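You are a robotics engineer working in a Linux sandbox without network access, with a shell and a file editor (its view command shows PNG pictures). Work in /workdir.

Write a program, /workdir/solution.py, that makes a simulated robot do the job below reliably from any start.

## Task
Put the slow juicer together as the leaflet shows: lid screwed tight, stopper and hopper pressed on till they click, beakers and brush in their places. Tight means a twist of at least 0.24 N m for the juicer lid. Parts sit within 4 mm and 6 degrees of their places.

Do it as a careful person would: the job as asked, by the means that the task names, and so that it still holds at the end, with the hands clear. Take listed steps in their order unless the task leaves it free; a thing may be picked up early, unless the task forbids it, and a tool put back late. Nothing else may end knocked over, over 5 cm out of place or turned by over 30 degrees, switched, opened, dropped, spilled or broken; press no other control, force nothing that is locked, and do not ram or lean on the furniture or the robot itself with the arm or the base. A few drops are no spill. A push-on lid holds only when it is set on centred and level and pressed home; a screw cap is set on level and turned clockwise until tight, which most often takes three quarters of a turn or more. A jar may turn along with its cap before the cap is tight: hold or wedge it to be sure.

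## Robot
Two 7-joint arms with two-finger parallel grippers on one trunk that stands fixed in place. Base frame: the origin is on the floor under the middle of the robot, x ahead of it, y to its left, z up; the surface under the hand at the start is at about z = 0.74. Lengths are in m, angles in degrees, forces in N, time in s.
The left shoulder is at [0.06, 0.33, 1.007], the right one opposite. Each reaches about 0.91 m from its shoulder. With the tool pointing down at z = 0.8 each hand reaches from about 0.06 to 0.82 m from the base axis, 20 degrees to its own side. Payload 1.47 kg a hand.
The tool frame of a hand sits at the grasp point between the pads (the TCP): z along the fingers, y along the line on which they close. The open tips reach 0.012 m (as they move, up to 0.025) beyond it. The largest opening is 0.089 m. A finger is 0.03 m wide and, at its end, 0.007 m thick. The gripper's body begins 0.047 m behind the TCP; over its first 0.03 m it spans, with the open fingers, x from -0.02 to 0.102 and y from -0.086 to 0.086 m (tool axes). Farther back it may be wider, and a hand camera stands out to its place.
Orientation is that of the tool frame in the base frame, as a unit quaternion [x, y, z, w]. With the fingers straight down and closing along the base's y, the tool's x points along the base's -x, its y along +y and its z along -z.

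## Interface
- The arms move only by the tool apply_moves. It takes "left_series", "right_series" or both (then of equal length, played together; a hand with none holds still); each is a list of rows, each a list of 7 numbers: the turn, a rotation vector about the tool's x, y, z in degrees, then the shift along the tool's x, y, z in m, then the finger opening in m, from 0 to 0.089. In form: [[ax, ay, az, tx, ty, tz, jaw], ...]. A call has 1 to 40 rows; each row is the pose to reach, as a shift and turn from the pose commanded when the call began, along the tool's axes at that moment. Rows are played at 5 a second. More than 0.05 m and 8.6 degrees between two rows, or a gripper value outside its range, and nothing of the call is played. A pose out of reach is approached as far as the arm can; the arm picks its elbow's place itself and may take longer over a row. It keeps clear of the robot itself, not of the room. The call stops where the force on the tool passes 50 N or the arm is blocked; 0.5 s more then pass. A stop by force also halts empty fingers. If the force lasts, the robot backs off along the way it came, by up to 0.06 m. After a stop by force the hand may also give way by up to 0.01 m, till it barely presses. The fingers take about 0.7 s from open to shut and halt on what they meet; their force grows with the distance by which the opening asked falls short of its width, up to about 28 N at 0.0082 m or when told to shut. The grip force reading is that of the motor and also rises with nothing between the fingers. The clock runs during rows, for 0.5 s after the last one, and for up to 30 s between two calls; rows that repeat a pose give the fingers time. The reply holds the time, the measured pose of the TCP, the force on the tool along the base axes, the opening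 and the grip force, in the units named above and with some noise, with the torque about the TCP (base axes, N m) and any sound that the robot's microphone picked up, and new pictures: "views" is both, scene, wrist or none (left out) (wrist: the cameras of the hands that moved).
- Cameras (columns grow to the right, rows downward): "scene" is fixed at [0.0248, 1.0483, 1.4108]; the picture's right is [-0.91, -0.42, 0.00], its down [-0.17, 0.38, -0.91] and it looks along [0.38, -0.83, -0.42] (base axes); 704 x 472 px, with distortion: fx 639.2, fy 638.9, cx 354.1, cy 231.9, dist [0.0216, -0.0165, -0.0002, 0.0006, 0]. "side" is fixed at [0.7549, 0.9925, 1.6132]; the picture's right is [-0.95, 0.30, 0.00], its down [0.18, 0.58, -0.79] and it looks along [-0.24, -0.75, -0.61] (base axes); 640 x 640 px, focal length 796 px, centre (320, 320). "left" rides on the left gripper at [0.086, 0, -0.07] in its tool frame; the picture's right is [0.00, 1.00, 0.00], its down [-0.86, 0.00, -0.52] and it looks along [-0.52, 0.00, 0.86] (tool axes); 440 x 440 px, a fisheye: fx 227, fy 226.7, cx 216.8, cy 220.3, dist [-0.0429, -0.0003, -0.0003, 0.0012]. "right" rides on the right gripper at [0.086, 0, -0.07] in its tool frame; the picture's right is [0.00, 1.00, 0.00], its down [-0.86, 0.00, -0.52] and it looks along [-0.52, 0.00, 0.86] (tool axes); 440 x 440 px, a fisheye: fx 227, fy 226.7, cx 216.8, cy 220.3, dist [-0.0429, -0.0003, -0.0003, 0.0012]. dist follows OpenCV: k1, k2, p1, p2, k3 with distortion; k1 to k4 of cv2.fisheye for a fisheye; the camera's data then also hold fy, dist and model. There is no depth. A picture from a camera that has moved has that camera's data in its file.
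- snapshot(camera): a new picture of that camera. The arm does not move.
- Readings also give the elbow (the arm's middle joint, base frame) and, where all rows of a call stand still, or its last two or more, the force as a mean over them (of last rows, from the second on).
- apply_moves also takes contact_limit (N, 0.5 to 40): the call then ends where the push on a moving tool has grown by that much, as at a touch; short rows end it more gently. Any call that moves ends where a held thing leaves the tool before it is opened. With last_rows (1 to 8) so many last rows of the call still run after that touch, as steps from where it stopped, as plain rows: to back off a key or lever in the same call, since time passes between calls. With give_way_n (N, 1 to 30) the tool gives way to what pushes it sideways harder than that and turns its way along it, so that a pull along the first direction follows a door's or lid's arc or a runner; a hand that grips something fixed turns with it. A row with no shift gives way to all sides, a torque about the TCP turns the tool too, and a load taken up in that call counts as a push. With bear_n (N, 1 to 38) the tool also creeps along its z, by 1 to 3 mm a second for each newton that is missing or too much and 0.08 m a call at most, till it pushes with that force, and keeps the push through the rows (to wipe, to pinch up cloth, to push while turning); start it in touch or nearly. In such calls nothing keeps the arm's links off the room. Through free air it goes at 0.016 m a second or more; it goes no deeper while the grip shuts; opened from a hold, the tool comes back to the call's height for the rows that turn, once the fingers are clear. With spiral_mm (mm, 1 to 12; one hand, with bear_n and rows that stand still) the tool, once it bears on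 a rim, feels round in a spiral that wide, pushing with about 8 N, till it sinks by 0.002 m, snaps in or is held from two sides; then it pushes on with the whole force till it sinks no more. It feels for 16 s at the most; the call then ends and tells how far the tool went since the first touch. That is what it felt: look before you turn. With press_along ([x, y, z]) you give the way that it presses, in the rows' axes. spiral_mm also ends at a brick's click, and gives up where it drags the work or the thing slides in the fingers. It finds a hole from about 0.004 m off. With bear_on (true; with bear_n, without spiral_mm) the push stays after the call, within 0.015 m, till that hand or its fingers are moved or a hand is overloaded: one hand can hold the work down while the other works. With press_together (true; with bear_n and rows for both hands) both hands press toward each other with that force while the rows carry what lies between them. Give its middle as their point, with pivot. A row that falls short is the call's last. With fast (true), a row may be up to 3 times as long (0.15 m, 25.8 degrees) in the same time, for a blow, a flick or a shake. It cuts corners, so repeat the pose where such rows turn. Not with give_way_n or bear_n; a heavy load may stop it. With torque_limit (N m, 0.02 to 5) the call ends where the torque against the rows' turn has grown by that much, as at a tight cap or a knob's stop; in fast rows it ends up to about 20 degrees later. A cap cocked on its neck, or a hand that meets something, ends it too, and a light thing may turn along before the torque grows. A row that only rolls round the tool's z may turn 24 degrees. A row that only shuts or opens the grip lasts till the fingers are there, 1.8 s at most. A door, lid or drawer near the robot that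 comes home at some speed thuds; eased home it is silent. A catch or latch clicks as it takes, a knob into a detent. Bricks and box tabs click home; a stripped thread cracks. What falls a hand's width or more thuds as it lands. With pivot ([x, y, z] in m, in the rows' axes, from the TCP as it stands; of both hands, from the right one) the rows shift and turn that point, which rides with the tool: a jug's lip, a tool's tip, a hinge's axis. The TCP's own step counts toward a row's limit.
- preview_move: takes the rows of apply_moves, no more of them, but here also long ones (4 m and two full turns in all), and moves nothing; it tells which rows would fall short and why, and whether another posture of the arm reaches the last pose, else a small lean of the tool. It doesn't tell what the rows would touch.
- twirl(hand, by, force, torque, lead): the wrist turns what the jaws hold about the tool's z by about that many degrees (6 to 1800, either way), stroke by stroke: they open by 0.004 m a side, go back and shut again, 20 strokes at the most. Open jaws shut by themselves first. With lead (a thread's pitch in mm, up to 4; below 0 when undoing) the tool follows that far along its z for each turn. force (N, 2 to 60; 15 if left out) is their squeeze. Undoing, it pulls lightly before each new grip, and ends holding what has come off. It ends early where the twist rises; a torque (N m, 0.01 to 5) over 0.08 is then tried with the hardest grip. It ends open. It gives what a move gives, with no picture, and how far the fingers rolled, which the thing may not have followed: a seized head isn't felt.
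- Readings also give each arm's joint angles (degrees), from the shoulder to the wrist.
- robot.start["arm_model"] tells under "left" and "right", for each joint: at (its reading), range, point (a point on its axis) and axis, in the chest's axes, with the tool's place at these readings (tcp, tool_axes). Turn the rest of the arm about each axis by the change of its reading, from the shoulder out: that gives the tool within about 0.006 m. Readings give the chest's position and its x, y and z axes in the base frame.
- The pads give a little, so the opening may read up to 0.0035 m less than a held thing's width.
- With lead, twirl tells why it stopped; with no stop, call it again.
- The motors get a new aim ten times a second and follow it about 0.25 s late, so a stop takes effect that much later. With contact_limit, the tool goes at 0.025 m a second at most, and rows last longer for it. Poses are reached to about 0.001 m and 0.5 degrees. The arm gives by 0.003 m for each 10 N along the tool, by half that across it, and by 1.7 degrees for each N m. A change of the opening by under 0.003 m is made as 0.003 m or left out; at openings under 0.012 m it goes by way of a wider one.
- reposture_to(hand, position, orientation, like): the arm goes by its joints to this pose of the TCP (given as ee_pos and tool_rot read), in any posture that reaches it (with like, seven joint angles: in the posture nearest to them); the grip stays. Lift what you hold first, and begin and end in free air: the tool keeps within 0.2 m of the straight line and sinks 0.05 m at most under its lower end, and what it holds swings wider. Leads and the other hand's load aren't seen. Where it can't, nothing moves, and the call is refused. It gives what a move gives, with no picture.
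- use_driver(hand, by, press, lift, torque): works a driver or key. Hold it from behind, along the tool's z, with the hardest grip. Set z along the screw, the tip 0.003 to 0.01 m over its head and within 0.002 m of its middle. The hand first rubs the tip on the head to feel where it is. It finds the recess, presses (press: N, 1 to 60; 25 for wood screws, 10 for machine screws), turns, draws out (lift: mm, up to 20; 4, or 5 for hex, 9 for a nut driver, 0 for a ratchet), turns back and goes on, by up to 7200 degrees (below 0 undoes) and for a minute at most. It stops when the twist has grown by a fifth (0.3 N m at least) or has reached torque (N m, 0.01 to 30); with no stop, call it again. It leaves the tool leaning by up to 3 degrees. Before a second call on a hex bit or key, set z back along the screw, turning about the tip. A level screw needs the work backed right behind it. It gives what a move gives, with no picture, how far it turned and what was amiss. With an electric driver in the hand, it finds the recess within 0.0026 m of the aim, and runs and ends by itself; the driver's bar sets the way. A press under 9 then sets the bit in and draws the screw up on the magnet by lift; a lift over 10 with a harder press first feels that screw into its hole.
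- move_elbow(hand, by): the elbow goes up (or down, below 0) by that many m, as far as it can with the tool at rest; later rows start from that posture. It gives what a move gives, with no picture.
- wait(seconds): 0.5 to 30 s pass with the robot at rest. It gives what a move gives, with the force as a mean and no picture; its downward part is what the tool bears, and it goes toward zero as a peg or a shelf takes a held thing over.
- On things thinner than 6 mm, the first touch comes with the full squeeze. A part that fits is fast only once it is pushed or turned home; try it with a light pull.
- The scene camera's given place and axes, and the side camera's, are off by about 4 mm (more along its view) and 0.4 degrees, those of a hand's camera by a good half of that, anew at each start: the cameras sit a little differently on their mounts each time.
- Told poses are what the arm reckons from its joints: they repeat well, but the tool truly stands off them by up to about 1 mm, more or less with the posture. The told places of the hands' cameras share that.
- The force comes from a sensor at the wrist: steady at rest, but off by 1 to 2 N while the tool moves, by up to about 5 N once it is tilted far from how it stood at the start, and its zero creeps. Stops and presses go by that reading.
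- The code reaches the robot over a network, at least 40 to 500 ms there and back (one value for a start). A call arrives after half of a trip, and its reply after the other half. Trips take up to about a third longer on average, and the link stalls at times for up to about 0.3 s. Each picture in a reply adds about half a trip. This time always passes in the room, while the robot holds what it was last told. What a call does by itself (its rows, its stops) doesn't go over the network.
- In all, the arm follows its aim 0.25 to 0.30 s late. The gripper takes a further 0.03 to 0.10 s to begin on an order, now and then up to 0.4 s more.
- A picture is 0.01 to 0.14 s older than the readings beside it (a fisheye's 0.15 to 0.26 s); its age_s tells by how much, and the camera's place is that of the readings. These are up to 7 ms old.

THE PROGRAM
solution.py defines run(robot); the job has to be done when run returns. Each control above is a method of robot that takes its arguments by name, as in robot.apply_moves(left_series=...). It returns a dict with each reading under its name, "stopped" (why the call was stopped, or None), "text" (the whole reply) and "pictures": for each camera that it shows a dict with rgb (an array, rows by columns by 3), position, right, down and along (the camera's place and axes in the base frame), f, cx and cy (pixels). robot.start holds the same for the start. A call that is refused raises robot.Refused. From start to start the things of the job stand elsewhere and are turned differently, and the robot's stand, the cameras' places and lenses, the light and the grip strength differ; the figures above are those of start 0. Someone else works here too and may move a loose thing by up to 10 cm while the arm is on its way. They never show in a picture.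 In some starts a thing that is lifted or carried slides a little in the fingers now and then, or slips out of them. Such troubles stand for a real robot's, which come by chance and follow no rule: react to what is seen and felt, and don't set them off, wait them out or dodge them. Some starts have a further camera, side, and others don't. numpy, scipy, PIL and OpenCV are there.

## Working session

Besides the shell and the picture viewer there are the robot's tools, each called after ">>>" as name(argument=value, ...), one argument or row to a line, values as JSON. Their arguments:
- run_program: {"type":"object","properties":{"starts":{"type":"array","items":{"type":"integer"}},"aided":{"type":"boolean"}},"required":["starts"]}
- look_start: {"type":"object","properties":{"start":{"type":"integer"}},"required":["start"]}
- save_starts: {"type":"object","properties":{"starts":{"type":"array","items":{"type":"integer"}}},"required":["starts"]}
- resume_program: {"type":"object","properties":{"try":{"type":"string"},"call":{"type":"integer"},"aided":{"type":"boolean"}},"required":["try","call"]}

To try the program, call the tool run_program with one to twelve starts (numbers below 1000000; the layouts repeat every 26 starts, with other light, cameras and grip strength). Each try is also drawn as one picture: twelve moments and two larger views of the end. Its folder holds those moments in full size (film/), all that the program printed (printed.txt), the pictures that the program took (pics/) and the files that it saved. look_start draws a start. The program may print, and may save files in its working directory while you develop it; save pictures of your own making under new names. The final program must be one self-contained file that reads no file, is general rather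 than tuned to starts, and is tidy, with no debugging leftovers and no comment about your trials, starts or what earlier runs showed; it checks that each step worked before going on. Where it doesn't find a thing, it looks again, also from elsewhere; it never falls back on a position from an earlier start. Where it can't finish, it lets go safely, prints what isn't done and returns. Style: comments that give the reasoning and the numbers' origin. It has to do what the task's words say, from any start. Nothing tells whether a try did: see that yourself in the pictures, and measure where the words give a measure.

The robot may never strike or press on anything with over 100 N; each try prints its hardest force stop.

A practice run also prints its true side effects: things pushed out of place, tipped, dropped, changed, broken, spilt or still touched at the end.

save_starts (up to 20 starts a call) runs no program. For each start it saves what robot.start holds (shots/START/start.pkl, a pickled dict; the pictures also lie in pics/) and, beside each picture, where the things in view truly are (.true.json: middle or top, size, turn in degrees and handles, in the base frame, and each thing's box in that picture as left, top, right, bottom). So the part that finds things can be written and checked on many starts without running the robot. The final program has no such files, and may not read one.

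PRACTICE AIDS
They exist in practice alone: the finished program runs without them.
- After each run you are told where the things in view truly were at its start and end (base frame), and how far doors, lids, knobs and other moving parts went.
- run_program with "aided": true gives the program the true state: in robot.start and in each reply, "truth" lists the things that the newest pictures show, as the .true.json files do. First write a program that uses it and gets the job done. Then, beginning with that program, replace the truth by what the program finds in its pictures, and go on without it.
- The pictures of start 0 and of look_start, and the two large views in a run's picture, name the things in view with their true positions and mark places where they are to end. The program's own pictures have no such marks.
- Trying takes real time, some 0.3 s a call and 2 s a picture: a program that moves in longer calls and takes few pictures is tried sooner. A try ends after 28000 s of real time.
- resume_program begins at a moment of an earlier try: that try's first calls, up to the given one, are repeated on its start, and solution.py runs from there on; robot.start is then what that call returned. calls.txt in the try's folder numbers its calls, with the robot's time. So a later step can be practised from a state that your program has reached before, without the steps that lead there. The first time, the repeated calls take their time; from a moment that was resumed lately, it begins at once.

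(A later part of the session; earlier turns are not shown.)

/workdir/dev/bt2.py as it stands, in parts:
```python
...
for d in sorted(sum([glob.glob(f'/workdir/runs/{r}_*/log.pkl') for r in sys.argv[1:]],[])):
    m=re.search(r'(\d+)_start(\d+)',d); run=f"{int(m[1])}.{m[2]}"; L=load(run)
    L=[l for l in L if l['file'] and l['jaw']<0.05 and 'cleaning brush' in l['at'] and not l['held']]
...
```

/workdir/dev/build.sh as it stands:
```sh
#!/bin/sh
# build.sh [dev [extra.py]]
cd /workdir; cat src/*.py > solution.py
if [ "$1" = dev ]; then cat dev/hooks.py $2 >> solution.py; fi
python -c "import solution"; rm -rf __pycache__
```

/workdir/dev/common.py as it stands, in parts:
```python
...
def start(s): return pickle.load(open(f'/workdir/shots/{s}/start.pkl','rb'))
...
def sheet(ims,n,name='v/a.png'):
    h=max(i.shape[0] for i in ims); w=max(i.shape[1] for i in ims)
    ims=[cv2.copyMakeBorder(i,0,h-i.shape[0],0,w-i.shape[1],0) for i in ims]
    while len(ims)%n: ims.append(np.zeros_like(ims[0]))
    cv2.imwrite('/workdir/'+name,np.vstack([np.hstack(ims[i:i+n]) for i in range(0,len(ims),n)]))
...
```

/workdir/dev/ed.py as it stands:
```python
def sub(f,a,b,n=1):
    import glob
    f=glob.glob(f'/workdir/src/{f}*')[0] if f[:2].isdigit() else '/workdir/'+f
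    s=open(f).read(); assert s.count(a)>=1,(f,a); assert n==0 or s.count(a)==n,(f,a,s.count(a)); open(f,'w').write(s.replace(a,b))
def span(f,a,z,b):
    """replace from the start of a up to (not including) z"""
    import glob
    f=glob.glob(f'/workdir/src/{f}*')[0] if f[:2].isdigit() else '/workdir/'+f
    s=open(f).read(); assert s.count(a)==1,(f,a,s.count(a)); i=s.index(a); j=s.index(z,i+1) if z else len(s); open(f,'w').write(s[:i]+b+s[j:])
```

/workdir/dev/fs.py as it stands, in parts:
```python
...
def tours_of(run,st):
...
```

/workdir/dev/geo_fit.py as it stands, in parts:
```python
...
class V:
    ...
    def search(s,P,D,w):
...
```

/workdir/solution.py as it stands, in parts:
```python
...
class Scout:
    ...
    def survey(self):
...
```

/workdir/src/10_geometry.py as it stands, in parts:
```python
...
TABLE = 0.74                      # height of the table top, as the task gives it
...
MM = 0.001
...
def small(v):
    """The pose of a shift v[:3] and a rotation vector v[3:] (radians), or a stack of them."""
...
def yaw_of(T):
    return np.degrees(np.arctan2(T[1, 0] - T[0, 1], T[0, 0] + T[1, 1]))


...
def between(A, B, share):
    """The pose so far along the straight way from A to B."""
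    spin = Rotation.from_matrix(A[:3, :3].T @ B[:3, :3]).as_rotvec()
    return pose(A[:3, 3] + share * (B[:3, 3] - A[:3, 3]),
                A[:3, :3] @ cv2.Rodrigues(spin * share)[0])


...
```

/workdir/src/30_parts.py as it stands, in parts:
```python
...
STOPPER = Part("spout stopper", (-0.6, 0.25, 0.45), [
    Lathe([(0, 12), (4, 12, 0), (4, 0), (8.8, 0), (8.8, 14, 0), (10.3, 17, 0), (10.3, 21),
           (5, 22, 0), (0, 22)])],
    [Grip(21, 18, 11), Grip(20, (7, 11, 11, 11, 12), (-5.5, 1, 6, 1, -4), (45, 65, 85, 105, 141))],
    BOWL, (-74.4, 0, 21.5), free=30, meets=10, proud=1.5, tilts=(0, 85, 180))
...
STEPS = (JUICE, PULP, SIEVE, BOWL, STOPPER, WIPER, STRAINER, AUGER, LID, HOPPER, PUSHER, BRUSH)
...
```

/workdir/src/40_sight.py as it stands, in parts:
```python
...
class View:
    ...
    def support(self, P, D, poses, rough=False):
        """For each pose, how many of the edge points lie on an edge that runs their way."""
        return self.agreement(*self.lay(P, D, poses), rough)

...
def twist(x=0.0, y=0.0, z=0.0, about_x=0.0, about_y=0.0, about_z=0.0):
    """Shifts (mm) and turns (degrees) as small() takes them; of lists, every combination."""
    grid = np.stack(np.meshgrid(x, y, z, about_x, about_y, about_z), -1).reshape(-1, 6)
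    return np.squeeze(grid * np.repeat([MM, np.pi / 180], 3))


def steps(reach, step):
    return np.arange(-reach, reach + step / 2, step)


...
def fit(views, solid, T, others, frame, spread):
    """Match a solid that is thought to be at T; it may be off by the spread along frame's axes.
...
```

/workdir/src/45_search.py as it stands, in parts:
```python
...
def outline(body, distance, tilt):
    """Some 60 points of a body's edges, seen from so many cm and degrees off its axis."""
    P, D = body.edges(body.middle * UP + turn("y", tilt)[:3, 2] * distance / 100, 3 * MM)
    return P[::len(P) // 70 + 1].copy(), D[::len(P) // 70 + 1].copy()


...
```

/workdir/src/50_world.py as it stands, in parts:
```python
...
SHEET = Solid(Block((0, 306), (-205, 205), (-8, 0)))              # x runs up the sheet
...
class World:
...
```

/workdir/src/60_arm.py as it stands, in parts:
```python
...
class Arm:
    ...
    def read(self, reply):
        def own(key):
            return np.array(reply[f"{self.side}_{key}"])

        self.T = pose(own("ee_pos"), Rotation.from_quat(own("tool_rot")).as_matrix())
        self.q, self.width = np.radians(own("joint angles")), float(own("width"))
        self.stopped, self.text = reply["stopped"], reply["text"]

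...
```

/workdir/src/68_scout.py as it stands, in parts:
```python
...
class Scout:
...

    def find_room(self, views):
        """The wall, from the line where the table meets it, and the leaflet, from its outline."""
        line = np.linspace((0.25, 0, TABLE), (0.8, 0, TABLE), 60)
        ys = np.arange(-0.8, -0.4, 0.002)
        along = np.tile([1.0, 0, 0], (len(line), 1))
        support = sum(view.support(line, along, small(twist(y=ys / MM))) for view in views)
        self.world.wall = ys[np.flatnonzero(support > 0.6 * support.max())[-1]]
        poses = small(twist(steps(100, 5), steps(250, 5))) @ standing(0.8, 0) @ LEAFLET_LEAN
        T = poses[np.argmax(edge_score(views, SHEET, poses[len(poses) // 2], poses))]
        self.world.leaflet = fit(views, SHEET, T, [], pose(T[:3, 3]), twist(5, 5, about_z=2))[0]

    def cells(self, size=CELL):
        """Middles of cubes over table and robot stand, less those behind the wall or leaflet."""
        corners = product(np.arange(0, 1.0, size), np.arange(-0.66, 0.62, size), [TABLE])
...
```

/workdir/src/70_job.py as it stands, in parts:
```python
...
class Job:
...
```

View /workdir/v/a.png

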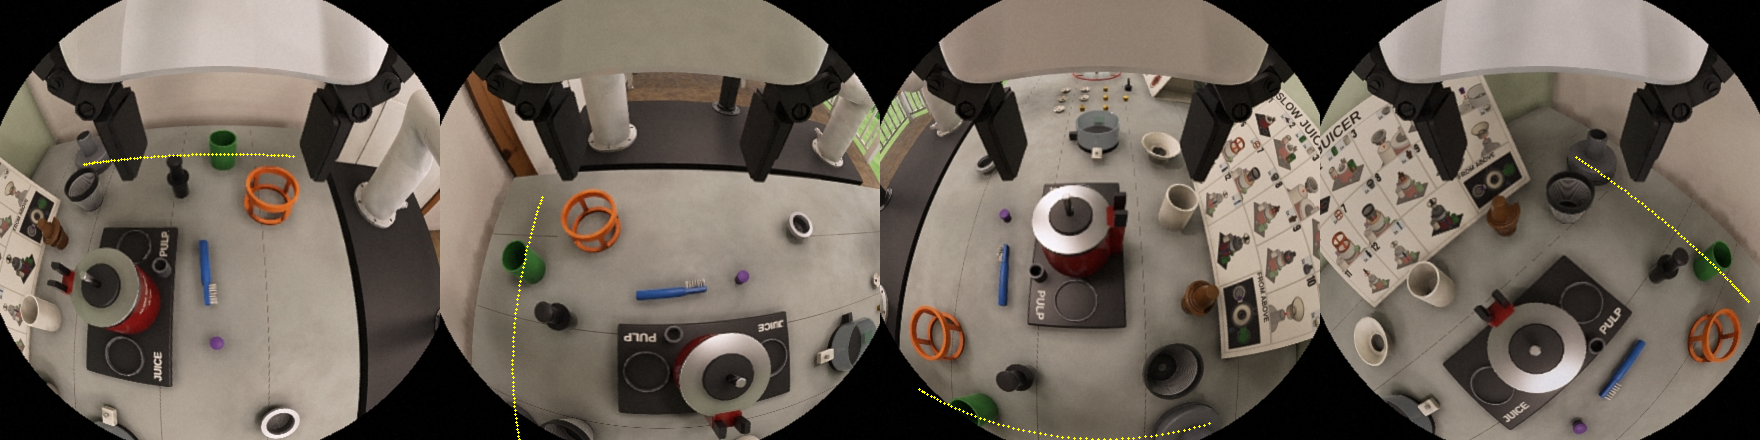

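```bash
cd /workdir && export OMP_NUM_THREADS=1 && cat > dev/wl.py <<'EOF'
exec(open('/workdir/dev/fs.py').read())
line = np.linspace((0.25, 0, TABLE), (0.8, 0, TABLE), 60); ys = np.arange(-0.8, -0.4, 0.002); along = np.tile([1.0, 0, 0], (len(line), 1))
res={}
for d in sorted(glob.glob('/workdir/runs/0[45]*/pics')):
    m=re.search(r'(\d+)_start(\d+)',d)
    try:
        t=tours_of(m[1],m[2]); views=t['left']+t['right']; assert len(views)==8
    except Exception as e: continue
    res[f'{m[1]}.{m[2]}']=np.array([v.support(line, along, small(twist(y=ys / MM))) for v in views])
pickle.dump(res,open('/tmp/wl.pkl','wb'))
ims=[]
for k,S in res.items():
    im=np.full((130,400,3),255,np.uint8)
    for y in (-0.7,-0.6,-0.5): x=int((y+0.8)*1000); cv2.line(im,(x,0),(x,130),(200,200,200))
    for s,c in ((S[:4].sum(0),(0,0,255)),(S[4:].sum(0),(255,0,0))):
        cv2.polylines(im,[np.int32(np.c_[np.arange(200)*2,115-s*0.8])],False,c,1,cv2.LINE_AA)
    cv2.putText(im,k+f' L{int(k.split(".")[1])%26}',(4,14),0,0.5,(0,0,0)); cv2.rectangle(im,(0,0),(399,129),(0,0,0)); ims.append(im)
sheet(ims,3)
EOF
python dev/wl.py
```

```text
(no output)
```

View /workdir/v/a.png

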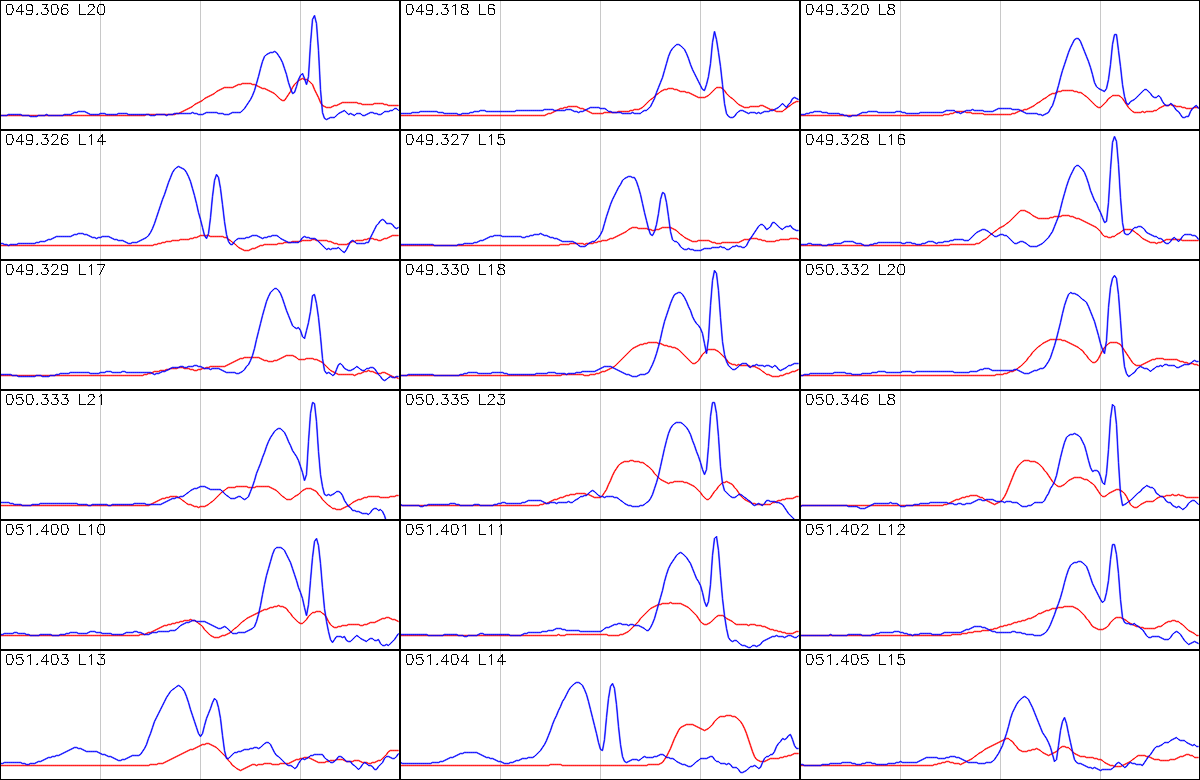

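```bash
cd /workdir && export OMP_NUM_THREADS=1 && cat > /tmp/e.py <<'EOF'
exec(open('/workdir/dev/ed.py').read())
span('68','    def find_room','        poses = small(twist(steps(100, 5)','''    def find_room(self, views):
        """The wall, from the line where the table meets it, and the leaflet, from its outline.

        Only views from that side resolve the line. It is double, with 4 cm of shadow between.
        """
        line = np.linspace((0.25, 0, TABLE), (0.8, 0, TABLE), 60)
        ys = np.arange(-0.8, -0.4, 0.002)
        along = np.tile([1.0, 0, 0], (len(line), 1))
        support = sum(view.support(line, along, small(twist(y=ys / MM)))
                      for view in views if view.eye[1] < 0)
        plain = (support > 0.6 * support.max()) & (ys < ys[support.argmax()] + 0.055)
        self.world.wall = ys[plain].max()
''')
EOF
python /tmp/e.py; cat > dev/wl2.py <<'EOF'
exec(open('/workdir/dev/fs.py').read())
np.set_printoptions(precision=3)
for d in sorted(glob.glob('/workdir/runs/0[45]*/pics')):
    m=re.search(r'(\d+)_start(\d+)',d)
    if len(sys.argv)>1 and m[1] not in sys.argv[1:]: continue
    try:
        t=tours_of(m[1],m[2]); views=t['left']+t['right']; assert len(views)==8
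    except Exception as e: continue
    w=World(); sc=Scout(w,[],None); Scout.__dict__['find_room']
    import io,contextlib
    with contextlib.redirect_stdout(io.StringIO()): sc.find_room(views)
    s=fit(views,SHEET,w.leaflet,[],w.leaflet,twist(0.1))[1]
    print(m[1],m[2],'L%d'%(int(m[2])%26),'wall %.3f'%w.wall,'leaflet',w.leaflet[:2,3],'%.1f'%yaw_of(w.leaflet),'s=%.2f'%s,'eyes<0:',sum(v.eye[1]<0 for v in views))
EOF
python dev/wl2.py
```

```text
049 306 L20 wall -0.482 leaflet [ 0.819 -0.037] 0.2 s=0.75 eyes<0: 4
049 318 L6 wall -0.482 leaflet [ 0.82  -0.036] -0.1 s=0.80 eyes<0: 4
049 320 L8 wall -0.482 leaflet [ 0.812 -0.003] -0.1 s=0.75 eyes<0: 4
049 326 L14 wall -0.580 leaflet [ 0.818 -0.128] -0.2 s=0.71 eyes<0: 4
049 327 L15 wall -0.534 leaflet [ 0.819 -0.074] 0.3 s=0.83 eyes<0: 4
049 328 L16 wall -0.482 leaflet [ 0.818 -0.034] -0.1 s=0.73 eyes<0: 4
049 329 L17 wall -0.482 leaflet [ 0.819 -0.026] 0.1 s=0.77 eyes<0: 4
049 330 L18 wall -0.482 leaflet [ 0.811 -0.055] 2.0 s=0.79 eyes<0: 4
050 332 L20 wall -0.482 leaflet [ 0.82  -0.036] 0.2 s=0.77 eyes<0: 4
050 333 L21 wall -0.484 leaflet [ 0.82  -0.025] 0.2 s=0.78 eyes<0: 4
050 335 L23 wall -0.482 leaflet [ 0.82  -0.026] 0.2 s=0.80 eyes<0: 4
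050 346 L8 wall -0.484 leaflet [ 0.814 -0.003] -0.1 s=0.86 eyes<0: 4
051 400 L10 wall -0.480 leaflet [ 0.821 -0.025] 0.1 s=0.80 eyes<0: 4
051 401 L11 wall -0.480 leaflet [ 0.799 -0.015] -0.0 s=0.78 eyes<0: 4
051 402 L12 wall -0.482 leaflet [ 0.821 -0.025] 0.3 s=0.81 eyes<0: 4
051 403 L13 wall -0.582 leaflet [ 0.817 -0.126] -0.0 s=0.76 eyes<0: 4
051 404 L14 wall -0.584 leaflet [ 0.821 -0.127] -0.2 s=0.74 eyes<0: 4
051 405 L15 wall -0.534 leaflet [ 0.819 -0.076] 0.0 s=0.80 eyes<0: 4
```

```bash
cd /workdir && dev/build.sh && awk 'length>100' solution.py | wc -l && md5sum solution.py && cp solution.py dev/final_052.txt
```

```text
0
f318b82a369310f1d9ee5bce1dece611  solution.py
```

>>> run_program(
  starts=[430,406,407,408,409,410],
)

```text
start 430: the program ran to its end; ended at 939 s after 381 calls; force stops 0; side effects: none; picture: runs/052_start430/film.png
truly, at the start (base frame, m): juicer base middle [0.576, -0.127, 0.815], turned -89.0 degrees; juice beaker middle [0.754, -0.065, 0.775], turned -137.0 degrees; pulp beaker middle [0.421, -0.441, 0.775], turned 164.0 degrees; foam sieve middle [0.335, 0.076, 0.753], turned 117.0 degrees; juicing bowl middle [0.596, 0.16, 0.771], turned 89.0 degrees; wiper frame middle [0.333, -0.323, 0.77], turned -102.0 degrees; strainer cone middle [0.712, -0.336, 0.775], turned -73.0 degrees; auger middle [0.767, -0.233, 0.782], turned 177.0 degrees; food pusher middle [0.505, -0.353, 0.788], turned -96.0 degrees; cleaning brush middle [0.446, -0.186, 0.748], turned 10.0 degrees; spout stopper middle [0.429, -0.069, 0.751], turned -173.0 degrees; juicer lid middle [0.755, -0.467, 0.787], turned -1.0 degrees; juicer hopper middle [0.75, 0.106, 0.761], turned 102.0 degrees; feeder flower middle [0.485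, 0.315, 0.746], turned -44.0 degrees
truly, at the end (base frame, m): juicer base middle [0.576, -0.127, 0.815], turned -89.0 degrees; juice beaker middle [0.574, -0.031, 0.787], turned -179.0 degrees; pulp beaker middle [0.578, -0.224, 0.787], turned -149.0 degrees; foam sieve middle [0.574, -0.031, 0.817], turned 128.0 degrees; juicing bowl middle [0.587, -0.126, 0.876], turned -89.0 degrees; wiper frame middle [0.578, -0.127, 0.888], turned -88.0 degrees; strainer cone middle [0.577, -0.128, 0.893], turned -66.0 degrees; auger middle [0.575, -0.128, 0.903], turned 174.0 degrees; food pusher middle [0.577, -0.127, 0.998], turned -49.0 degrees; cleaning brush middle [0.521, -0.185, 0.808], turned -91.0 degrees; spout stopper middle [0.576, -0.054, 0.878], turned -157.0 degrees; juicer lid middle [0.578, -0.128, 0.944], turned -176.0 degrees; juicer hopper middle [0.578, -0.128, 0.999], turned 106.0 degrees; feeder flower middle [0.485, 0.315, 0.746], turned -44.0 degrees; feeder flower middle [0.485, 0.385, 0.746], turned -67.0 degrees; feeder flower middle [0.485, 0.455, 0.746], turned -90.0 degrees
Setback: the pulp beaker met something on its way
Setback: the pulp beaker met something on its way
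Setback: the foam sieve is not where it was
The juicer is put together.

start 406: the program ran to its end; ended at 806 s after 356 calls; force stops 0; side effects: none; picture: runs/052_start406/film.png
truly, at the start (base frame, m): juicer base middle [0.596, -0.028, 0.815], turned -94.0 degrees; juice beaker middle [0.394, 0.126, 0.775], turned -61.0 degrees; pulp beaker middle [0.493, -0.228, 0.775], turned -104.0 degrees; foam sieve middle [0.34, 0.23, 0.753], turned -32.0 degrees; juicing bowl middle [0.625, 0.274, 0.771], turned -92.0 degrees; wiper frame middle [0.478, -0.376, 0.77], turned 46.0 degrees; strainer cone middle [0.387, -0.22, 0.775], turned 109.0 degrees; auger middle [0.761, -0.101, 0.782], turned 96.0 degrees; food pusher middle [0.741, 0.068, 0.788], turned 48.0 degrees; cleaning brush middle [0.424, -0.062, 0.748], turned -15.0 degrees; spout stopper middle [0.478, 0.115, 0.751], turned -168.0 degrees; juicer lid middle [0.733, -0.318, 0.787], turned 173.0 degrees; juicer hopper middle [0.756, 0.166, 0.761], turned 86.0 degrees; feeder flower middle [0.485, 0.415, 0.746], turned -44.0 degrees; bee guard middle [0.555, 0.415, 0.748], turned 90.0 degrees; feeder flower middle [0.485, 0.485, 0.746], turned -67.0 degrees
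truly, at the end (base frame, m): juicer base middle [0.596, -0.028, 0.815], turned -94.0 degrees; juice beaker middle [0.603, 0.067, 0.787], turned -79.0 degrees; pulp beaker middle [0.59, -0.124, 0.787], turned -90.0 degrees; foam sieve middle [0.603, 0.067, 0.817], turned -56.0 degrees; juicing bowl middle [0.606, -0.026, 0.876], turned -94.0 degrees; wiper frame middle [0.597, -0.026, 0.888], turned 86.0 degrees; strainer cone middle [0.596, -0.027, 0.893], turned 106.0 degrees; auger middle [0.595, -0.026, 0.903], turned 93.0 degrees; food pusher middle [0.597, -0.027, 0.998], turned 55.0 degrees; cleaning brush middle [0.535, -0.08, 0.808], turned -93.0 degrees; spout stopper middle [0.602, 0.047, 0.878], turned -169.0 degrees; juicer lid middle [0.596, -0.026, 0.944], turned 5.0 degrees; juicer hopper middle [0.596, -0.026, 0.999], turned 84.0 degrees; feeder flower middle [0.485, 0.415, 0.746], turned -44.0 degrees; feeder flower middle [0.485, 0.485, 0.746], turned -67.0 degrees; bee guard middle [0.555, 0.415, 0.748], turned 90.0 degrees
The juicer is put together.

start 407: the program ran to its end; ended at 1103 s after 461 calls; force stops 0; side effects: none; picture: runs/052_start407/film.png
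truly, at the start (base frame, m): juicer base middle [0.595, -0.03, 0.815], turned -87.0 degrees; juice beaker middle [0.395, 0.234, 0.775], turned 84.0 degrees; pulp beaker middle [0.391, -0.325, 0.775], turned 105.0 degrees; foam sieve middle [0.378, 0.112, 0.753], turned -42.0 degrees; juicing bowl middle [0.585, 0.269, 0.771], turned -58.0 degrees; wiper frame middle [0.498, -0.41, 0.77], turned 6.0 degrees; strainer cone middle [0.631, -0.241, 0.775], turned -97.0 degrees; auger middle [0.736, -0.084, 0.782], turned 75.0 degrees; food pusher middle [0.744, 0.079, 0.788], turned -4.0 degrees; cleaning brush middle [0.472, -0.134, 0.748], turned -7.0 degrees; spout stopper middle [0.463, 0.055, 0.751], turned 3.0 degrees; juicer lid middle [0.647, -0.372, 0.787], turned -165.0 degrees; juicer hopper middle [0.76, 0.185, 0.761], turned 90.0 degrees
truly, at the end (base frame, m): juicer base middle [0.595, -0.03, 0.815], turned -87.0 degrees; juice beaker middle [0.591, 0.065, 0.787], turned -11.0 degrees; pulp beaker middle [0.599, -0.126, 0.787], turned 98.0 degrees; foam sieve middle [0.592, 0.065, 0.817], turned -50.0 degrees; juicing bowl middle [0.606, -0.028, 0.876], turned -87.0 degrees; wiper frame middle [0.595, -0.029, 0.888], turned 4.0 degrees; strainer cone middle [0.596, -0.03, 0.893], turned -99.0 degrees; auger middle [0.595, -0.029, 0.903], turned 75.0 degrees; food pusher middle [0.597, -0.031, 0.998], turned -4.0 degrees; cleaning brush middle [0.541, -0.089, 0.808], turned -89.0 degrees; spout stopper middle [0.593, 0.044, 0.878], turned -10.0 degrees; juicer lid middle [0.596, -0.03, 0.944], turned 34.0 degrees; juicer hopper middle [0.596, -0.03, 0.999], turned 94.0 degrees; feeder flower middle [0.485, 0.415, 0.746], turned -44.0 degrees;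 feeder flower middle [0.485, 0.485, 0.746], turned -67.0 degrees; bee guard middle [0.555, 0.415, 0.748], turned 90.0 degrees
Setback: the juice beaker slipped out of the fingers
Setback: the juice beaker is not in its place
The juicer is put together.

start 408: the program ran to its end; ended at 828 s after 372 calls; force stops 0; side effects: none; picture: runs/052_start408/film.png
truly, at the start (base frame, m): juicer base middle [0.586, -0.049, 0.815], turned -91.0 degrees; juice beaker middle [0.442, 0.081, 0.775], turned -65.0 degrees; pulp beaker middle [0.412, -0.147, 0.775], turned 177.0 degrees; foam sieve middle [0.398, -0.06, 0.753], turned -15.0 degrees; juicing bowl middle [0.416, 0.27, 0.771], turned -158.0 degrees; wiper frame middle [0.531, -0.314, 0.77], turned -52.0 degrees; strainer cone middle [0.673, -0.372, 0.775], turned 7.0 degrees; auger middle [0.745, 0.01, 0.782], turned 92.0 degrees; food pusher middle [0.691, -0.251, 0.788], turned -81.0 degrees; cleaning brush middle [0.472, -0.035, 0.748], turned 13.0 degrees; spout stopper middle [0.365, 0.025, 0.751], turned -124.0 degrees; juicer lid middle [0.81, -0.375, 0.787], turned 14.0 degrees; juicer hopper middle [0.702, 0.235, 0.761], turned 8.0 degrees; feeder flower middle [0.485, 0.415, 0.746], turned -44.0 degrees
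truly, at the end (base frame, m): juicer base middle [0.586, -0.049, 0.815], turned -91.0 degrees; juice beaker middle [0.588, 0.047, 0.787], turned -81.0 degrees; pulp beaker middle [0.586, -0.145, 0.787], turned -161.0 degrees; foam sieve middle [0.588, 0.047, 0.817], turned -17.0 degrees; juicing bowl middle [0.597, -0.048, 0.876], turned -89.0 degrees; wiper frame middle [0.587, -0.049, 0.888], turned -89.0 degrees; strainer cone middle [0.586, -0.049, 0.893], turned 14.0 degrees; auger middle [0.586, -0.048, 0.903], turned 96.0 degrees; food pusher middle [0.587, -0.049, 0.998], turned -81.0 degrees; cleaning brush middle [0.529, -0.104, 0.808], turned -92.0 degrees; spout stopper middle [0.586, 0.025, 0.878], turned -139.0 degrees; juicer lid middle [0.587, -0.049, 0.944], turned -164.0 degrees; juicer hopper middle [0.587, -0.049, 0.999], turned 10.0 degrees; feeder flower middle [0.485, 0.415, 0.746], turned -44.0 degrees; feeder flower middle [0.485, 0.485, 0.746], turned -67.0 degrees; bee guard middle [0.555, 0.415, 0.748], turned 90.0 degrees
Setback: the spout stopper is not where it was
The juicer is put together.

start 409: the program ran to its end; ended at 798 s after 365 calls; force stops 0; side effects: none; picture: runs/052_start409/film.png
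truly, at the start (base frame, m): juicer base middle [0.593, -0.072, 0.815], turned -97.0 degrees; juice beaker middle [0.398, 0.113, 0.775], turned -19.0 degrees; pulp beaker middle [0.532, -0.283, 0.775], turned -94.0 degrees; foam sieve middle [0.491, 0.15, 0.753], turned -160.0 degrees; juicing bowl middle [0.644, 0.187, 0.771], turned -90.0 degrees; wiper frame middle [0.524, -0.41, 0.77], turned -127.0 degrees; strainer cone middle [0.306, -0.266, 0.775], turned -122.0 degrees; auger middle [0.725, -0.278, 0.782], turned -107.0 degrees; food pusher middle [0.734, -0.06, 0.788], turned 56.0 degrees; cleaning brush middle [0.423, -0.119, 0.748], turned 15.0 degrees; spout stopper middle [0.758, -0.156, 0.751], turned -164.0 degrees; juicer lid middle [0.706, -0.445, 0.787], turned -157.0 degrees; juicer hopper middle [0.76, 0.135, 0.761], turned 90.0 degrees
truly, at the end (base frame, m): juicer base middle [0.593, -0.072, 0.815], turned -97.0 degrees; juice beaker middle [0.604, 0.023, 0.787], turned -43.0 degrees; pulp beaker middle [0.583, -0.167, 0.787], turned -84.0 degrees; foam sieve middle [0.604, 0.023, 0.817], turned -167.0 degrees; juicing bowl middle [0.604, -0.071, 0.876], turned -96.0 degrees; wiper frame middle [0.595, -0.071, 0.888], turned -96.0 degrees; strainer cone middle [0.594, -0.071, 0.893], turned -117.0 degrees; auger middle [0.594, -0.073, 0.903], turned -101.0 degrees; food pusher middle [0.595, -0.072, 0.998], turned 63.0 degrees; cleaning brush middle [0.53, -0.121, 0.808], turned -99.0 degrees; spout stopper middle [0.602, 0.002, 0.878], turned -124.0 degrees; juicer lid middle [0.594, -0.072, 0.944], turned 28.0 degrees; juicer hopper middle [0.594, -0.072, 0.999], turned 85.0 degrees; feeder flower middle [0.485, 0.365, 0.746],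 turned -44.0 degrees; feeder flower middle [0.485, 0.435, 0.746], turned -67.0 degrees; bee guard middle [0.555, 0.365, 0.748], turned 90.0 degrees
Setback: the juicing bowl is not where it was
The juicer is put together.

start 410: the program ran to its end; ended at 945 s after 403 calls; force stops 0; side effects: none; picture: runs/052_start410/film.png
truly, at the start (base frame, m): juicer base middle [0.589, -0.015, 0.815], turned -90.0 degrees; juice beaker middle [0.754, 0.025, 0.775], turned -143.0 degrees; pulp beaker middle [0.403, -0.274, 0.775], turned -172.0 degrees; foam sieve middle [0.432, 0.192, 0.753], turned 122.0 degrees; juicing bowl middle [0.624, 0.25, 0.771], turned -84.0 degrees; wiper frame middle [0.339, -0.02, 0.77], turned 13.0 degrees; strainer cone middle [0.601, -0.242, 0.775], turned -109.0 degrees; auger middle [0.746, -0.162, 0.782], turned -75.0 degrees; food pusher middle [0.741, -0.281, 0.788], turned 167.0 degrees; cleaning brush middle [0.467, -0.074, 0.748], turned 13.0 degrees; spout stopper middle [0.767, -0.065, 0.751], turned -123.0 degrees; juicer lid middle [0.714, -0.419, 0.787], turned -143.0 degrees; juicer hopper middle [0.758, 0.197, 0.761], turned 92.0 degrees
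truly, at the end (base frame, m): juicer base middle [0.589, -0.015, 0.815], turned -90.0 degrees; juice beaker middle [0.588, 0.081, 0.787], turned -170.0 degrees; pulp beaker middle [0.589, -0.111, 0.787], turned 174.0 degrees; foam sieve middle [0.59, 0.082, 0.817], turned 113.0 degrees; juicing bowl middle [0.6, -0.014, 0.876], turned -88.0 degrees; wiper frame middle [0.59, -0.016, 0.888], turned 2.0 degrees; strainer cone middle [0.59, -0.015, 0.893], turned -113.0 degrees; auger middle [0.59, -0.017, 0.903], turned -71.0 degrees; food pusher middle [0.591, -0.016, 0.998], turned 171.0 degrees; cleaning brush middle [0.532, -0.072, 0.808], turned -91.0 degrees; spout stopper middle [0.588, 0.059, 0.878], turned -41.0 degrees; juicer lid middle [0.59, -0.015, 0.944], turned 70.0 degrees; juicer hopper middle [0.59, -0.015, 0.999], turned 93.0 degrees; feeder flower middle [0.485, 0.415, 0.746], turned -44.0 degrees; feeder flower middle [0.485, 0.485, 0.746], turned -67.0 degrees; bee guard middle [0.555, 0.415, 0.748], turned 90.0 degrees
Setback: the spout stopper sits askew in the fingers
Setback: the spout stopper sits askew in the fingers
Setback: the spout stopper sits askew in the fingers
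Setback: the spout stopper sits askew in the fingers
The juicer is put together.
```

```bash
cd /workdir && export OMP_NUM_THREADS=1
sed -n 40,75p runs/052_start430/calls.txt | tr '\n' ';'; cat > dev/upto.py <<'EOF'

# ===== DEV: stop after the stopper is placed =====
_undone = Job.undone
Job.undone = lambda job: [p for p in _undone(job) if p in STEPS[:4] or p is STOPPER and p not in job.world.fitted]
Job.finish = lambda job: None
EOF
dev/build.sh dev dev/upto.py
```

```text
40 106.0 s apply_moves;41 107.2 s apply_moves;42 108.8 s apply_moves;43 110.0 s wait;44 110.2 s snapshot;45 111.9 s apply_moves;46 113.1 s reposture_to;47 116.2 s reposture_to;48 117.5 s wait;49 117.7 s snapshot;50 121.5 s apply_moves;51 123.4 s apply_moves;52 125.4 s apply_moves;53 140.2 s apply_moves;54 141.4 s apply_moves;55 142.7 s wait;56 142.9 s snapshot;57 146.2 s apply_moves;58 147.4 s apply_moves;59 148.7 s wait;60 148.9 s snapshot;61 171.9 s apply_moves;62 175.5 s apply_moves;63 176.7 s wait;64 177.0 s snapshot;65 181.9 s apply_moves;66 183.1 s apply_moves;67 184.7 s apply_moves;68 186.8 s reposture_to;69 188.1 s wait;70 188.3 s snapshot;71 192.0 s apply_moves;72 194.0 s apply_moves;73 196.0 s apply_moves;74 217.9 s apply_moves;75 223.4 s apply_moves;
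```

>>> run_program(
  starts=[410,430],
  aided=true,
)

```text
start 410: the program ran to its end; ended at 401 s after 187 calls; force stops 0; side effects: none; picture: runs/053_start410/film.png
truly, at the start (base frame, m): juicer base middle [0.589, -0.015, 0.815], turned -90.0 degrees; juice beaker middle [0.754, 0.025, 0.775], turned -143.0 degrees; pulp beaker middle [0.403, -0.274, 0.775], turned -172.0 degrees; foam sieve middle [0.432, 0.192, 0.753], turned 122.0 degrees; juicing bowl middle [0.624, 0.25, 0.771], turned -84.0 degrees; wiper frame middle [0.339, -0.02, 0.77], turned 13.0 degrees; strainer cone middle [0.601, -0.242, 0.775], turned -109.0 degrees; auger middle [0.746, -0.162, 0.782], turned -75.0 degrees; food pusher middle [0.741, -0.281, 0.788], turned 167.0 degrees; cleaning brush middle [0.467, -0.074, 0.748], turned 13.0 degrees; spout stopper middle [0.767, -0.065, 0.751], turned -123.0 degrees; juicer lid middle [0.714, -0.419, 0.787], turned -143.0 degrees; juicer hopper middle [0.758, 0.197, 0.761], turned 92.0 degrees
truly, at the end (base frame, m): juicer base middle [0.589, -0.015, 0.815], turned -90.0 degrees; juice beaker middle [0.589, 0.081, 0.787], turned -142.0 degrees; pulp beaker middle [0.589, -0.11, 0.787], turned 174.0 degrees; foam sieve middle [0.589, 0.08, 0.817], turned 115.0 degrees; juicing bowl middle [0.599, -0.012, 0.876], turned -90.0 degrees; wiper frame middle [0.339, -0.02, 0.77], turned 13.0 degrees; strainer cone middle [0.601, -0.242, 0.775], turned -109.0 degrees; auger middle [0.746, -0.162, 0.782], turned -75.0 degrees; food pusher middle [0.741, -0.281, 0.788], turned 167.0 degrees; cleaning brush middle [0.467, -0.074, 0.748], turned 13.0 degrees; spout stopper middle [0.59, 0.06,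 0.878], turned -32.0 degrees; juicer lid middle [0.714, -0.419, 0.787], turned -143.0 degrees; juicer hopper middle [0.758, 0.197, 0.761], turned 92.0 degrees; feeder flower middle [0.485, 0.415, 0.746], turned -44.0 degrees; feeder flower middle [0.485, 0.485, 0.746], turned -67.0 degrees; bee guard middle [0.555, 0.415, 0.748], turned 90.0 degrees

start 430: the program ran to its end; ended at 413 s after 186 calls; force stops 0; side effects: none; picture: runs/053_start430/film.png
truly, at the start (base frame, m): juicer base middle [0.576, -0.127, 0.815], turned -89.0 degrees; juice beaker middle [0.754, -0.065, 0.775], turned -137.0 degrees; pulp beaker middle [0.421, -0.441, 0.775], turned 164.0 degrees; foam sieve middle [0.335, 0.076, 0.753], turned 117.0 degrees; juicing bowl middle [0.596, 0.16, 0.771], turned 89.0 degrees; wiper frame middle [0.333, -0.323, 0.77], turned -102.0 degrees; strainer cone middle [0.712, -0.336, 0.775], turned -73.0 degrees; auger middle [0.767, -0.233, 0.782], turned 177.0 degrees; food pusher middle [0.505, -0.353, 0.788], turned -96.0 degrees; cleaning brush middle [0.446, -0.186, 0.748], turned 10.0 degrees; spout stopper middle [0.429, -0.069, 0.751], turned -173.0 degrees; juicer lid middle [0.755, -0.467, 0.787], turned -1.0 degrees; juicer hopper middle [0.75, 0.106, 0.761], turned 102.0 degrees; feeder flower middle [0.485, 0.315, 0.746], turned -44.0 degrees
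truly, at the end (base frame, m): juicer base middle [0.576, -0.127, 0.815], turned -89.0 degrees; juice beaker middle [0.574, -0.032, 0.787], turned -179.0 degrees; pulp beaker middle [0.578, -0.223, 0.787], turned -174.0 degrees; foam sieve middle [0.573, -0.032, 0.817], turned 103.0 degrees; juicing bowl middle [0.585, -0.126, 0.876], turned -89.0 degrees; wiper frame middle [0.333, -0.323, 0.77], turned -102.0 degrees; strainer cone middle [0.712, -0.336, 0.775], turned -73.0 degrees; auger middle [0.767, -0.233, 0.782], turned 177.0 degrees; food pusher middle [0.505, -0.353, 0.788], turned -96.0 degrees; cleaning brush middle [0.446, -0.186, 0.748], turned 10.0 degrees; spout stopper middle [0.574, -0.054, 0.878], turned -157.0 degrees; juicer lid middle [0.755, -0.467, 0.787], turned -1.0 degrees; juicer hopper middle [0.75, 0.106, 0.761], turned 102.0 degrees; feeder flower middle [0.485, 0.315, 0.746], turned -44.0 degrees; feeder flower middle [0.485, 0.385, 0.746], turned -67.0 degrees; feeder flower middle [0.485, 0.455, 0.746], turned -90.0 degrees
```

```bash
cd /workdir && export OMP_NUM_THREADS=1 && grep -h -E "Setback|swung spout|PLAN spout" runs/053_start410/printed.txt | cut -c1-160; echo; grep -h -E "Setback|swung spout" runs/053_start430/printed.txt | cut -c1-160;  grep -n -A16 "PLAN pulp" runs/053_start430/printed.txt | grep -v review | cut -c1-260 | head -18; ls runs/052_start430/pics | sed -n 24,44p | grep png | tr '\n' ' '; python - <<'EOF'
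import sys,glob; sys.path.insert(0,'/workdir/dev')
import cv2
from common import sheet
fs=sorted(glob.glob('/workdir/runs/052_start430/pics/0*.png'))
fs=[f for f in fs if 48<=int(f.split('/')[-1][:3])<=72][:4]
ims=[]
for f in fs:
    im=cv2.imread(f)[::-1,::-1].copy(); cv2.putText(im,f.split('/')[-1],(4,16),0,0.6,(0,255,0)); ims.append(im)
sheet(ims,4)
EOF
```

```text
Setback: the fingers missed the juice beaker
Setback: the juice beaker is not where it was
PLAN spout stopper cost=4.8 right grip=0 pitch=15 0.4s
  swung spout stopper s=0.39 n=40 c=[591.2  56.9 908.9] yaw=90.1 tilt=0.1 | err=[ 1.2 -0.1 -0.1] tyaw=-32.0 ttilt=0 d=1.2

Setback: the pulp beaker slipped out of the fingers
  swung spout stopper s=0.55 n=39 c=[572.  -53.  909.2] yaw=15.6 tilt=0.3 | err=[-2.  -0.   0.2] tyaw=-158.0 ttilt=0 d=1.7
  swung spout stopper s=0.42 n=23 c=[573.3 -54.4 887.4] yaw=16.1 tilt=7.6 | err=[-1.7 -0.4  0.4] tyaw=-158.0 ttilt=0 d=0.8
80:PLAN pulp beaker cost=1.0 right grip=0 pitch=0 0.3s
81-    #45 t=112.2 apply r p=[566.  -18.4 874.1] F=[0.4, 0.1, -0.3] M=[-0.03, 0.05, -0.01] w=78.0 q=[55, 32, -22, 93, -5, 58, -83] {'right_series': 1} 
82-    #46 t=113.4 repos r p=[565.8 -17.8 924.5] F=[0.6, 0.3, -0.1] M=[-0.05, 0.1, -0.04] w=78.0 q=[55, 28, -22, 89, -6, 65, -84] {} 
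83-    #47 t=116.5 repos r p=[ 420.5 -442.4  871.1] F=[0.3, 0.2, 0.0] M=[-0.01, 0.05, -0.01] w=78.0 q=[112, 14, -130, 144, 15, 46, -116] {} 
84-    #48 t=117.8 wait r p=[ 420.9 -442.4  871.5] F=[0.3, 0.1, 0.1] M=[-0.01, 0.05, -0.01] w=78.0 q=[112, 14, -130, 144, 15, 46, -115] {} 
85-  check_base base s=0.62 n=33 c=[ 577.  -128.8  814.5] yaw=-87.9 tilt=0.0 | err=[ 1.  -1.8 -0.5] tyaw=-89.0 ttilt=0
86-  confirm pulp beaker s=0.88 n=198 c=[ 422.1 -442.6  775. ] yaw=11.0 tilt=0.0 | err=[ 1.1 -1.6  0. ] tyaw=164.0 ttilt=0
89-    #50 t=121.8 apply r p=[ 422.3 -442.3  803. ] F=[0.1, 0.0, -0.1] M=[0.0, 0.02, -0.01] w=78.0 q=[105, -1, -123, 147, -2, 32, -102] {'right_series': 5, 'contact_limit': 6} 
90-    #51 t=123.8 apply r p=[ 422.6 -442.4  803.4] F=[0.1, -0.1, 0.1] M=[0.0, 0.03, 0.0] w=56.8 q=[105, -1, -123, 147, -2, 32, -102] {'right_series': 1} 
91-    #52 t=125.8 apply r p=[ 422.3 -442.6  838.4] F=[0.2, 0.1, -0.4] M=[-0.02, 0.04, -0.02] w=56.8 q=[106, 9, -123, 146, 11, 39, -112] {'right_series': 6} 
92-    #53 t=137.6 apply r p=[ 479.2 -275.4  859.3] F=[0.2, 0.1, 0.0] M=[-0.01, 0.03, 0.0] w=0.0 q=[114, -1, -107, 136, -2, 44, -100] {'right_series': 28, 'contact_limit': 8} ['stopped in row 20 (right hand): the held thing left the tool; the commanded pose is
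93-Setback: the pulp beaker slipped out of the fingers
94-  in_place pulp beaker False off=[-99.5 -53.3 -12. ] tilt=0.0 yaw=88.8
95-    #54 t=139.3 apply r p=[ 479.2 -275.2  879.9] F=[0.2, 0.2, -0.1] M=[-0.01, 0.04, -0.02] w=0.0 q=[114, 6, -108, 134, 8, 48, -107] {'right_series': 2} 
96-    #55 t=141.1 apply r p=[ 479.3 -275.4  880. ] F=[0.3, 0.0, 0.0] M=[0.02, 0.04, -0.02] w=88.8 q=[114, 6, -108, 134, 8, 48, -107] {'right_series': 1} 
--
136:PLAN pulp beaker cost=0.9 right grip=0 pitch=0 0.5s
137-    #76 t=194.4 apply r p=[ 474.6 -427.   889.8] F=[0.2, 0.0, 0.0] M=[0.0, 0.02, -0.01] w=78.0 q=[87, 12, -102, 133, 16, 51, 65] {'right_series': 1} 
033_right.png 038_right.png 046_right.png 054_right.png 060_right.png 069_right.png 074_right.png 079_right.png 086_right.png 095_right.png 103_right.png 
```

View /workdir/v/a.png

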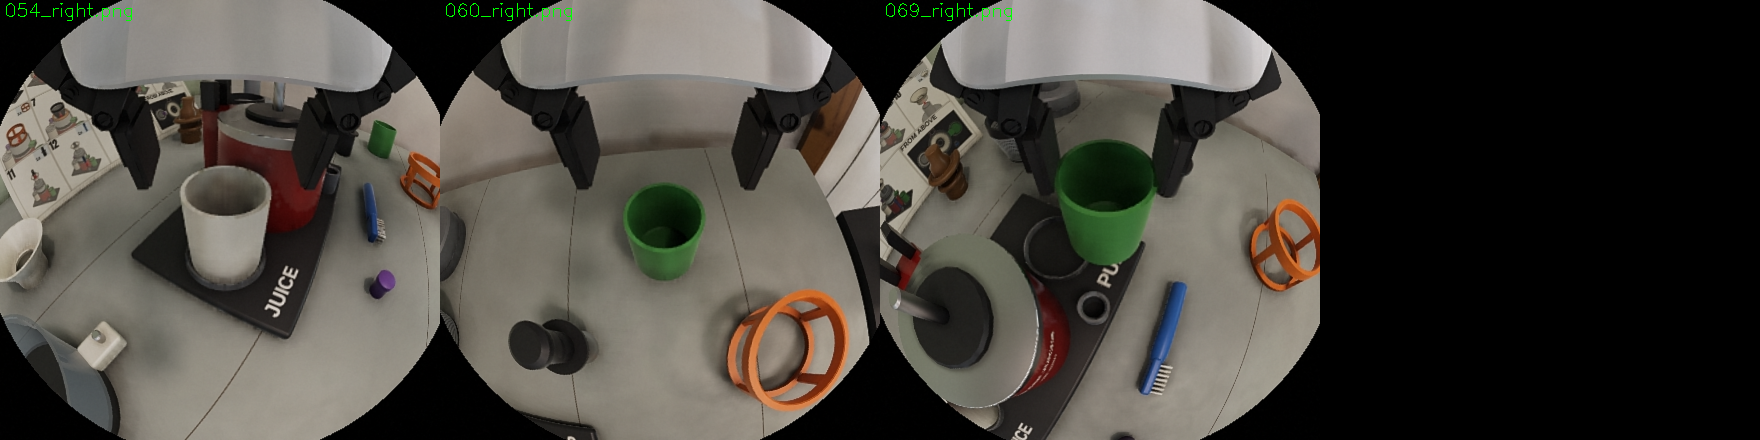

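```bash
cd /workdir && cat > solution.py <<'EOF'
def run(robot):
    print(robot.start["text"])
    for c in ("right", "scene", "left"):
        robot.snapshot(camera=c)
EOF
```

```text
(no output)
```

>>> resume_program(
  try="052_start430",
  call=53,
)

```text
start 430: the program ran to its end; ended at 141 s after 3 calls; force stops 0; side effects: sj pulp cup is still touched; picture: runs/054_start430/film.png
truly, at the start (base frame, m): juicer base middle [0.576, -0.127, 0.815], turned -89.0 degrees; juice beaker middle [0.754, -0.065, 0.775], turned -137.0 degrees; pulp beaker middle [0.421, -0.441, 0.775], turned 164.0 degrees; foam sieve middle [0.335, 0.076, 0.753], turned 117.0 degrees; juicing bowl middle [0.596, 0.16, 0.771], turned 89.0 degrees; wiper frame middle [0.333, -0.323, 0.77], turned -102.0 degrees; strainer cone middle [0.712, -0.336, 0.775], turned -73.0 degrees; auger middle [0.767, -0.233, 0.782], turned 177.0 degrees; food pusher middle [0.505, -0.353, 0.788], turned -96.0 degrees; cleaning brush middle [0.446, -0.186, 0.748], turned 10.0 degrees; spout stopper middle [0.429, -0.069, 0.751], turned -173.0 degrees; juicer lid middle [0.755, -0.467, 0.787], turned -1.0 degrees; juicer hopper middle [0.75, 0.106, 0.761], turned 102.0 degrees; feeder flower middle [0.485, 0.315, 0.746], turned -44.0 degrees
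truly, at the end (base frame, m): juicer base middle [0.576, -0.127, 0.815], turned -89.0 degrees; juice beaker middle [0.574, -0.031, 0.787], turned -179.0 degrees; pulp beaker middle [0.535, -0.241, 0.793], turned -169.0 degrees; foam sieve middle [0.335, 0.076, 0.753], turned 117.0 degrees; juicing bowl middle [0.596, 0.16, 0.771], turned 89.0 degrees; wiper frame middle [0.333, -0.323, 0.77], turned -102.0 degrees; strainer cone middle [0.712, -0.336, 0.775], turned -73.0 degrees; auger middle [0.767, -0.233, 0.782], turned 177.0 degrees; food pusher middle [0.505, -0.353, 0.788], turned -96.0 degrees; cleaning brush middle [0.446, -0.186, 0.748], turned 10.0 degrees; spout stopper middle [0.429, -0.069, 0.751], turned -173.0 degrees; juicer lid middle [0.755, -0.467, 0.787], turned -1.0 degrees; juicer hopper middle [0.75, 0.106, 0.761], turned 102.0 degrees; feeder flower middle [0.485, 0.315, 0.746], turned -44.0 degrees; feeder flower middle [0.485, 0.385, 0.746], turned -67.0 degrees; feeder flower middle [0.485, 0.455, 0.746], turned -90.0 degrees
time: 140.2
left_ee_pos: [0.3001, 0.3298, 1.0469]
left_tool_rot: [1.0, 0.001, -0.002, 0.0]
left_wrist_force: [0.0, 0.2, 0.3]
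left_torque: [-0.03, 0.01, 0.0]
left_width: 0.0888
left_gripper_force: 0.2
left_joint angles: [-10.1, -48.3, 6.6, 142.2, 4.9, 86.2, -6.0]
left_elbow: [-0.1199, 0.292, 1.241]
right_ee_pos: [0.5357, -0.2421, 0.8465]
right_tool_rot: [0.532, 0.847, 0.002, -0.002]
right_wrist_force: [0.2, 0.1, -0.5]
right_torque: [-0.01, 0.04, -0.01]
right_width: 0.056
right_gripper_force: 25.3
right_joint angles: [132.4, -23.7, -118.9, 122.3, -27.4, 49.1, -85.7]
right_elbow: [0.1891, -0.403, 1.2649]
right joints allow a turn about the tool's z of: [270.0, -110.0]
chest position: [0.0001, -0.0001, 1.0071]
chest axes: [[1.0, 0.0, 0.0], [0.0, 1.0, 0.0], [0.0, 0.0, 1.0]]
stopped in row 25 (right hand): the force on the tool changed by as much as was asked; the commanded pose now lies on the row's line, as far along as the tool got
```

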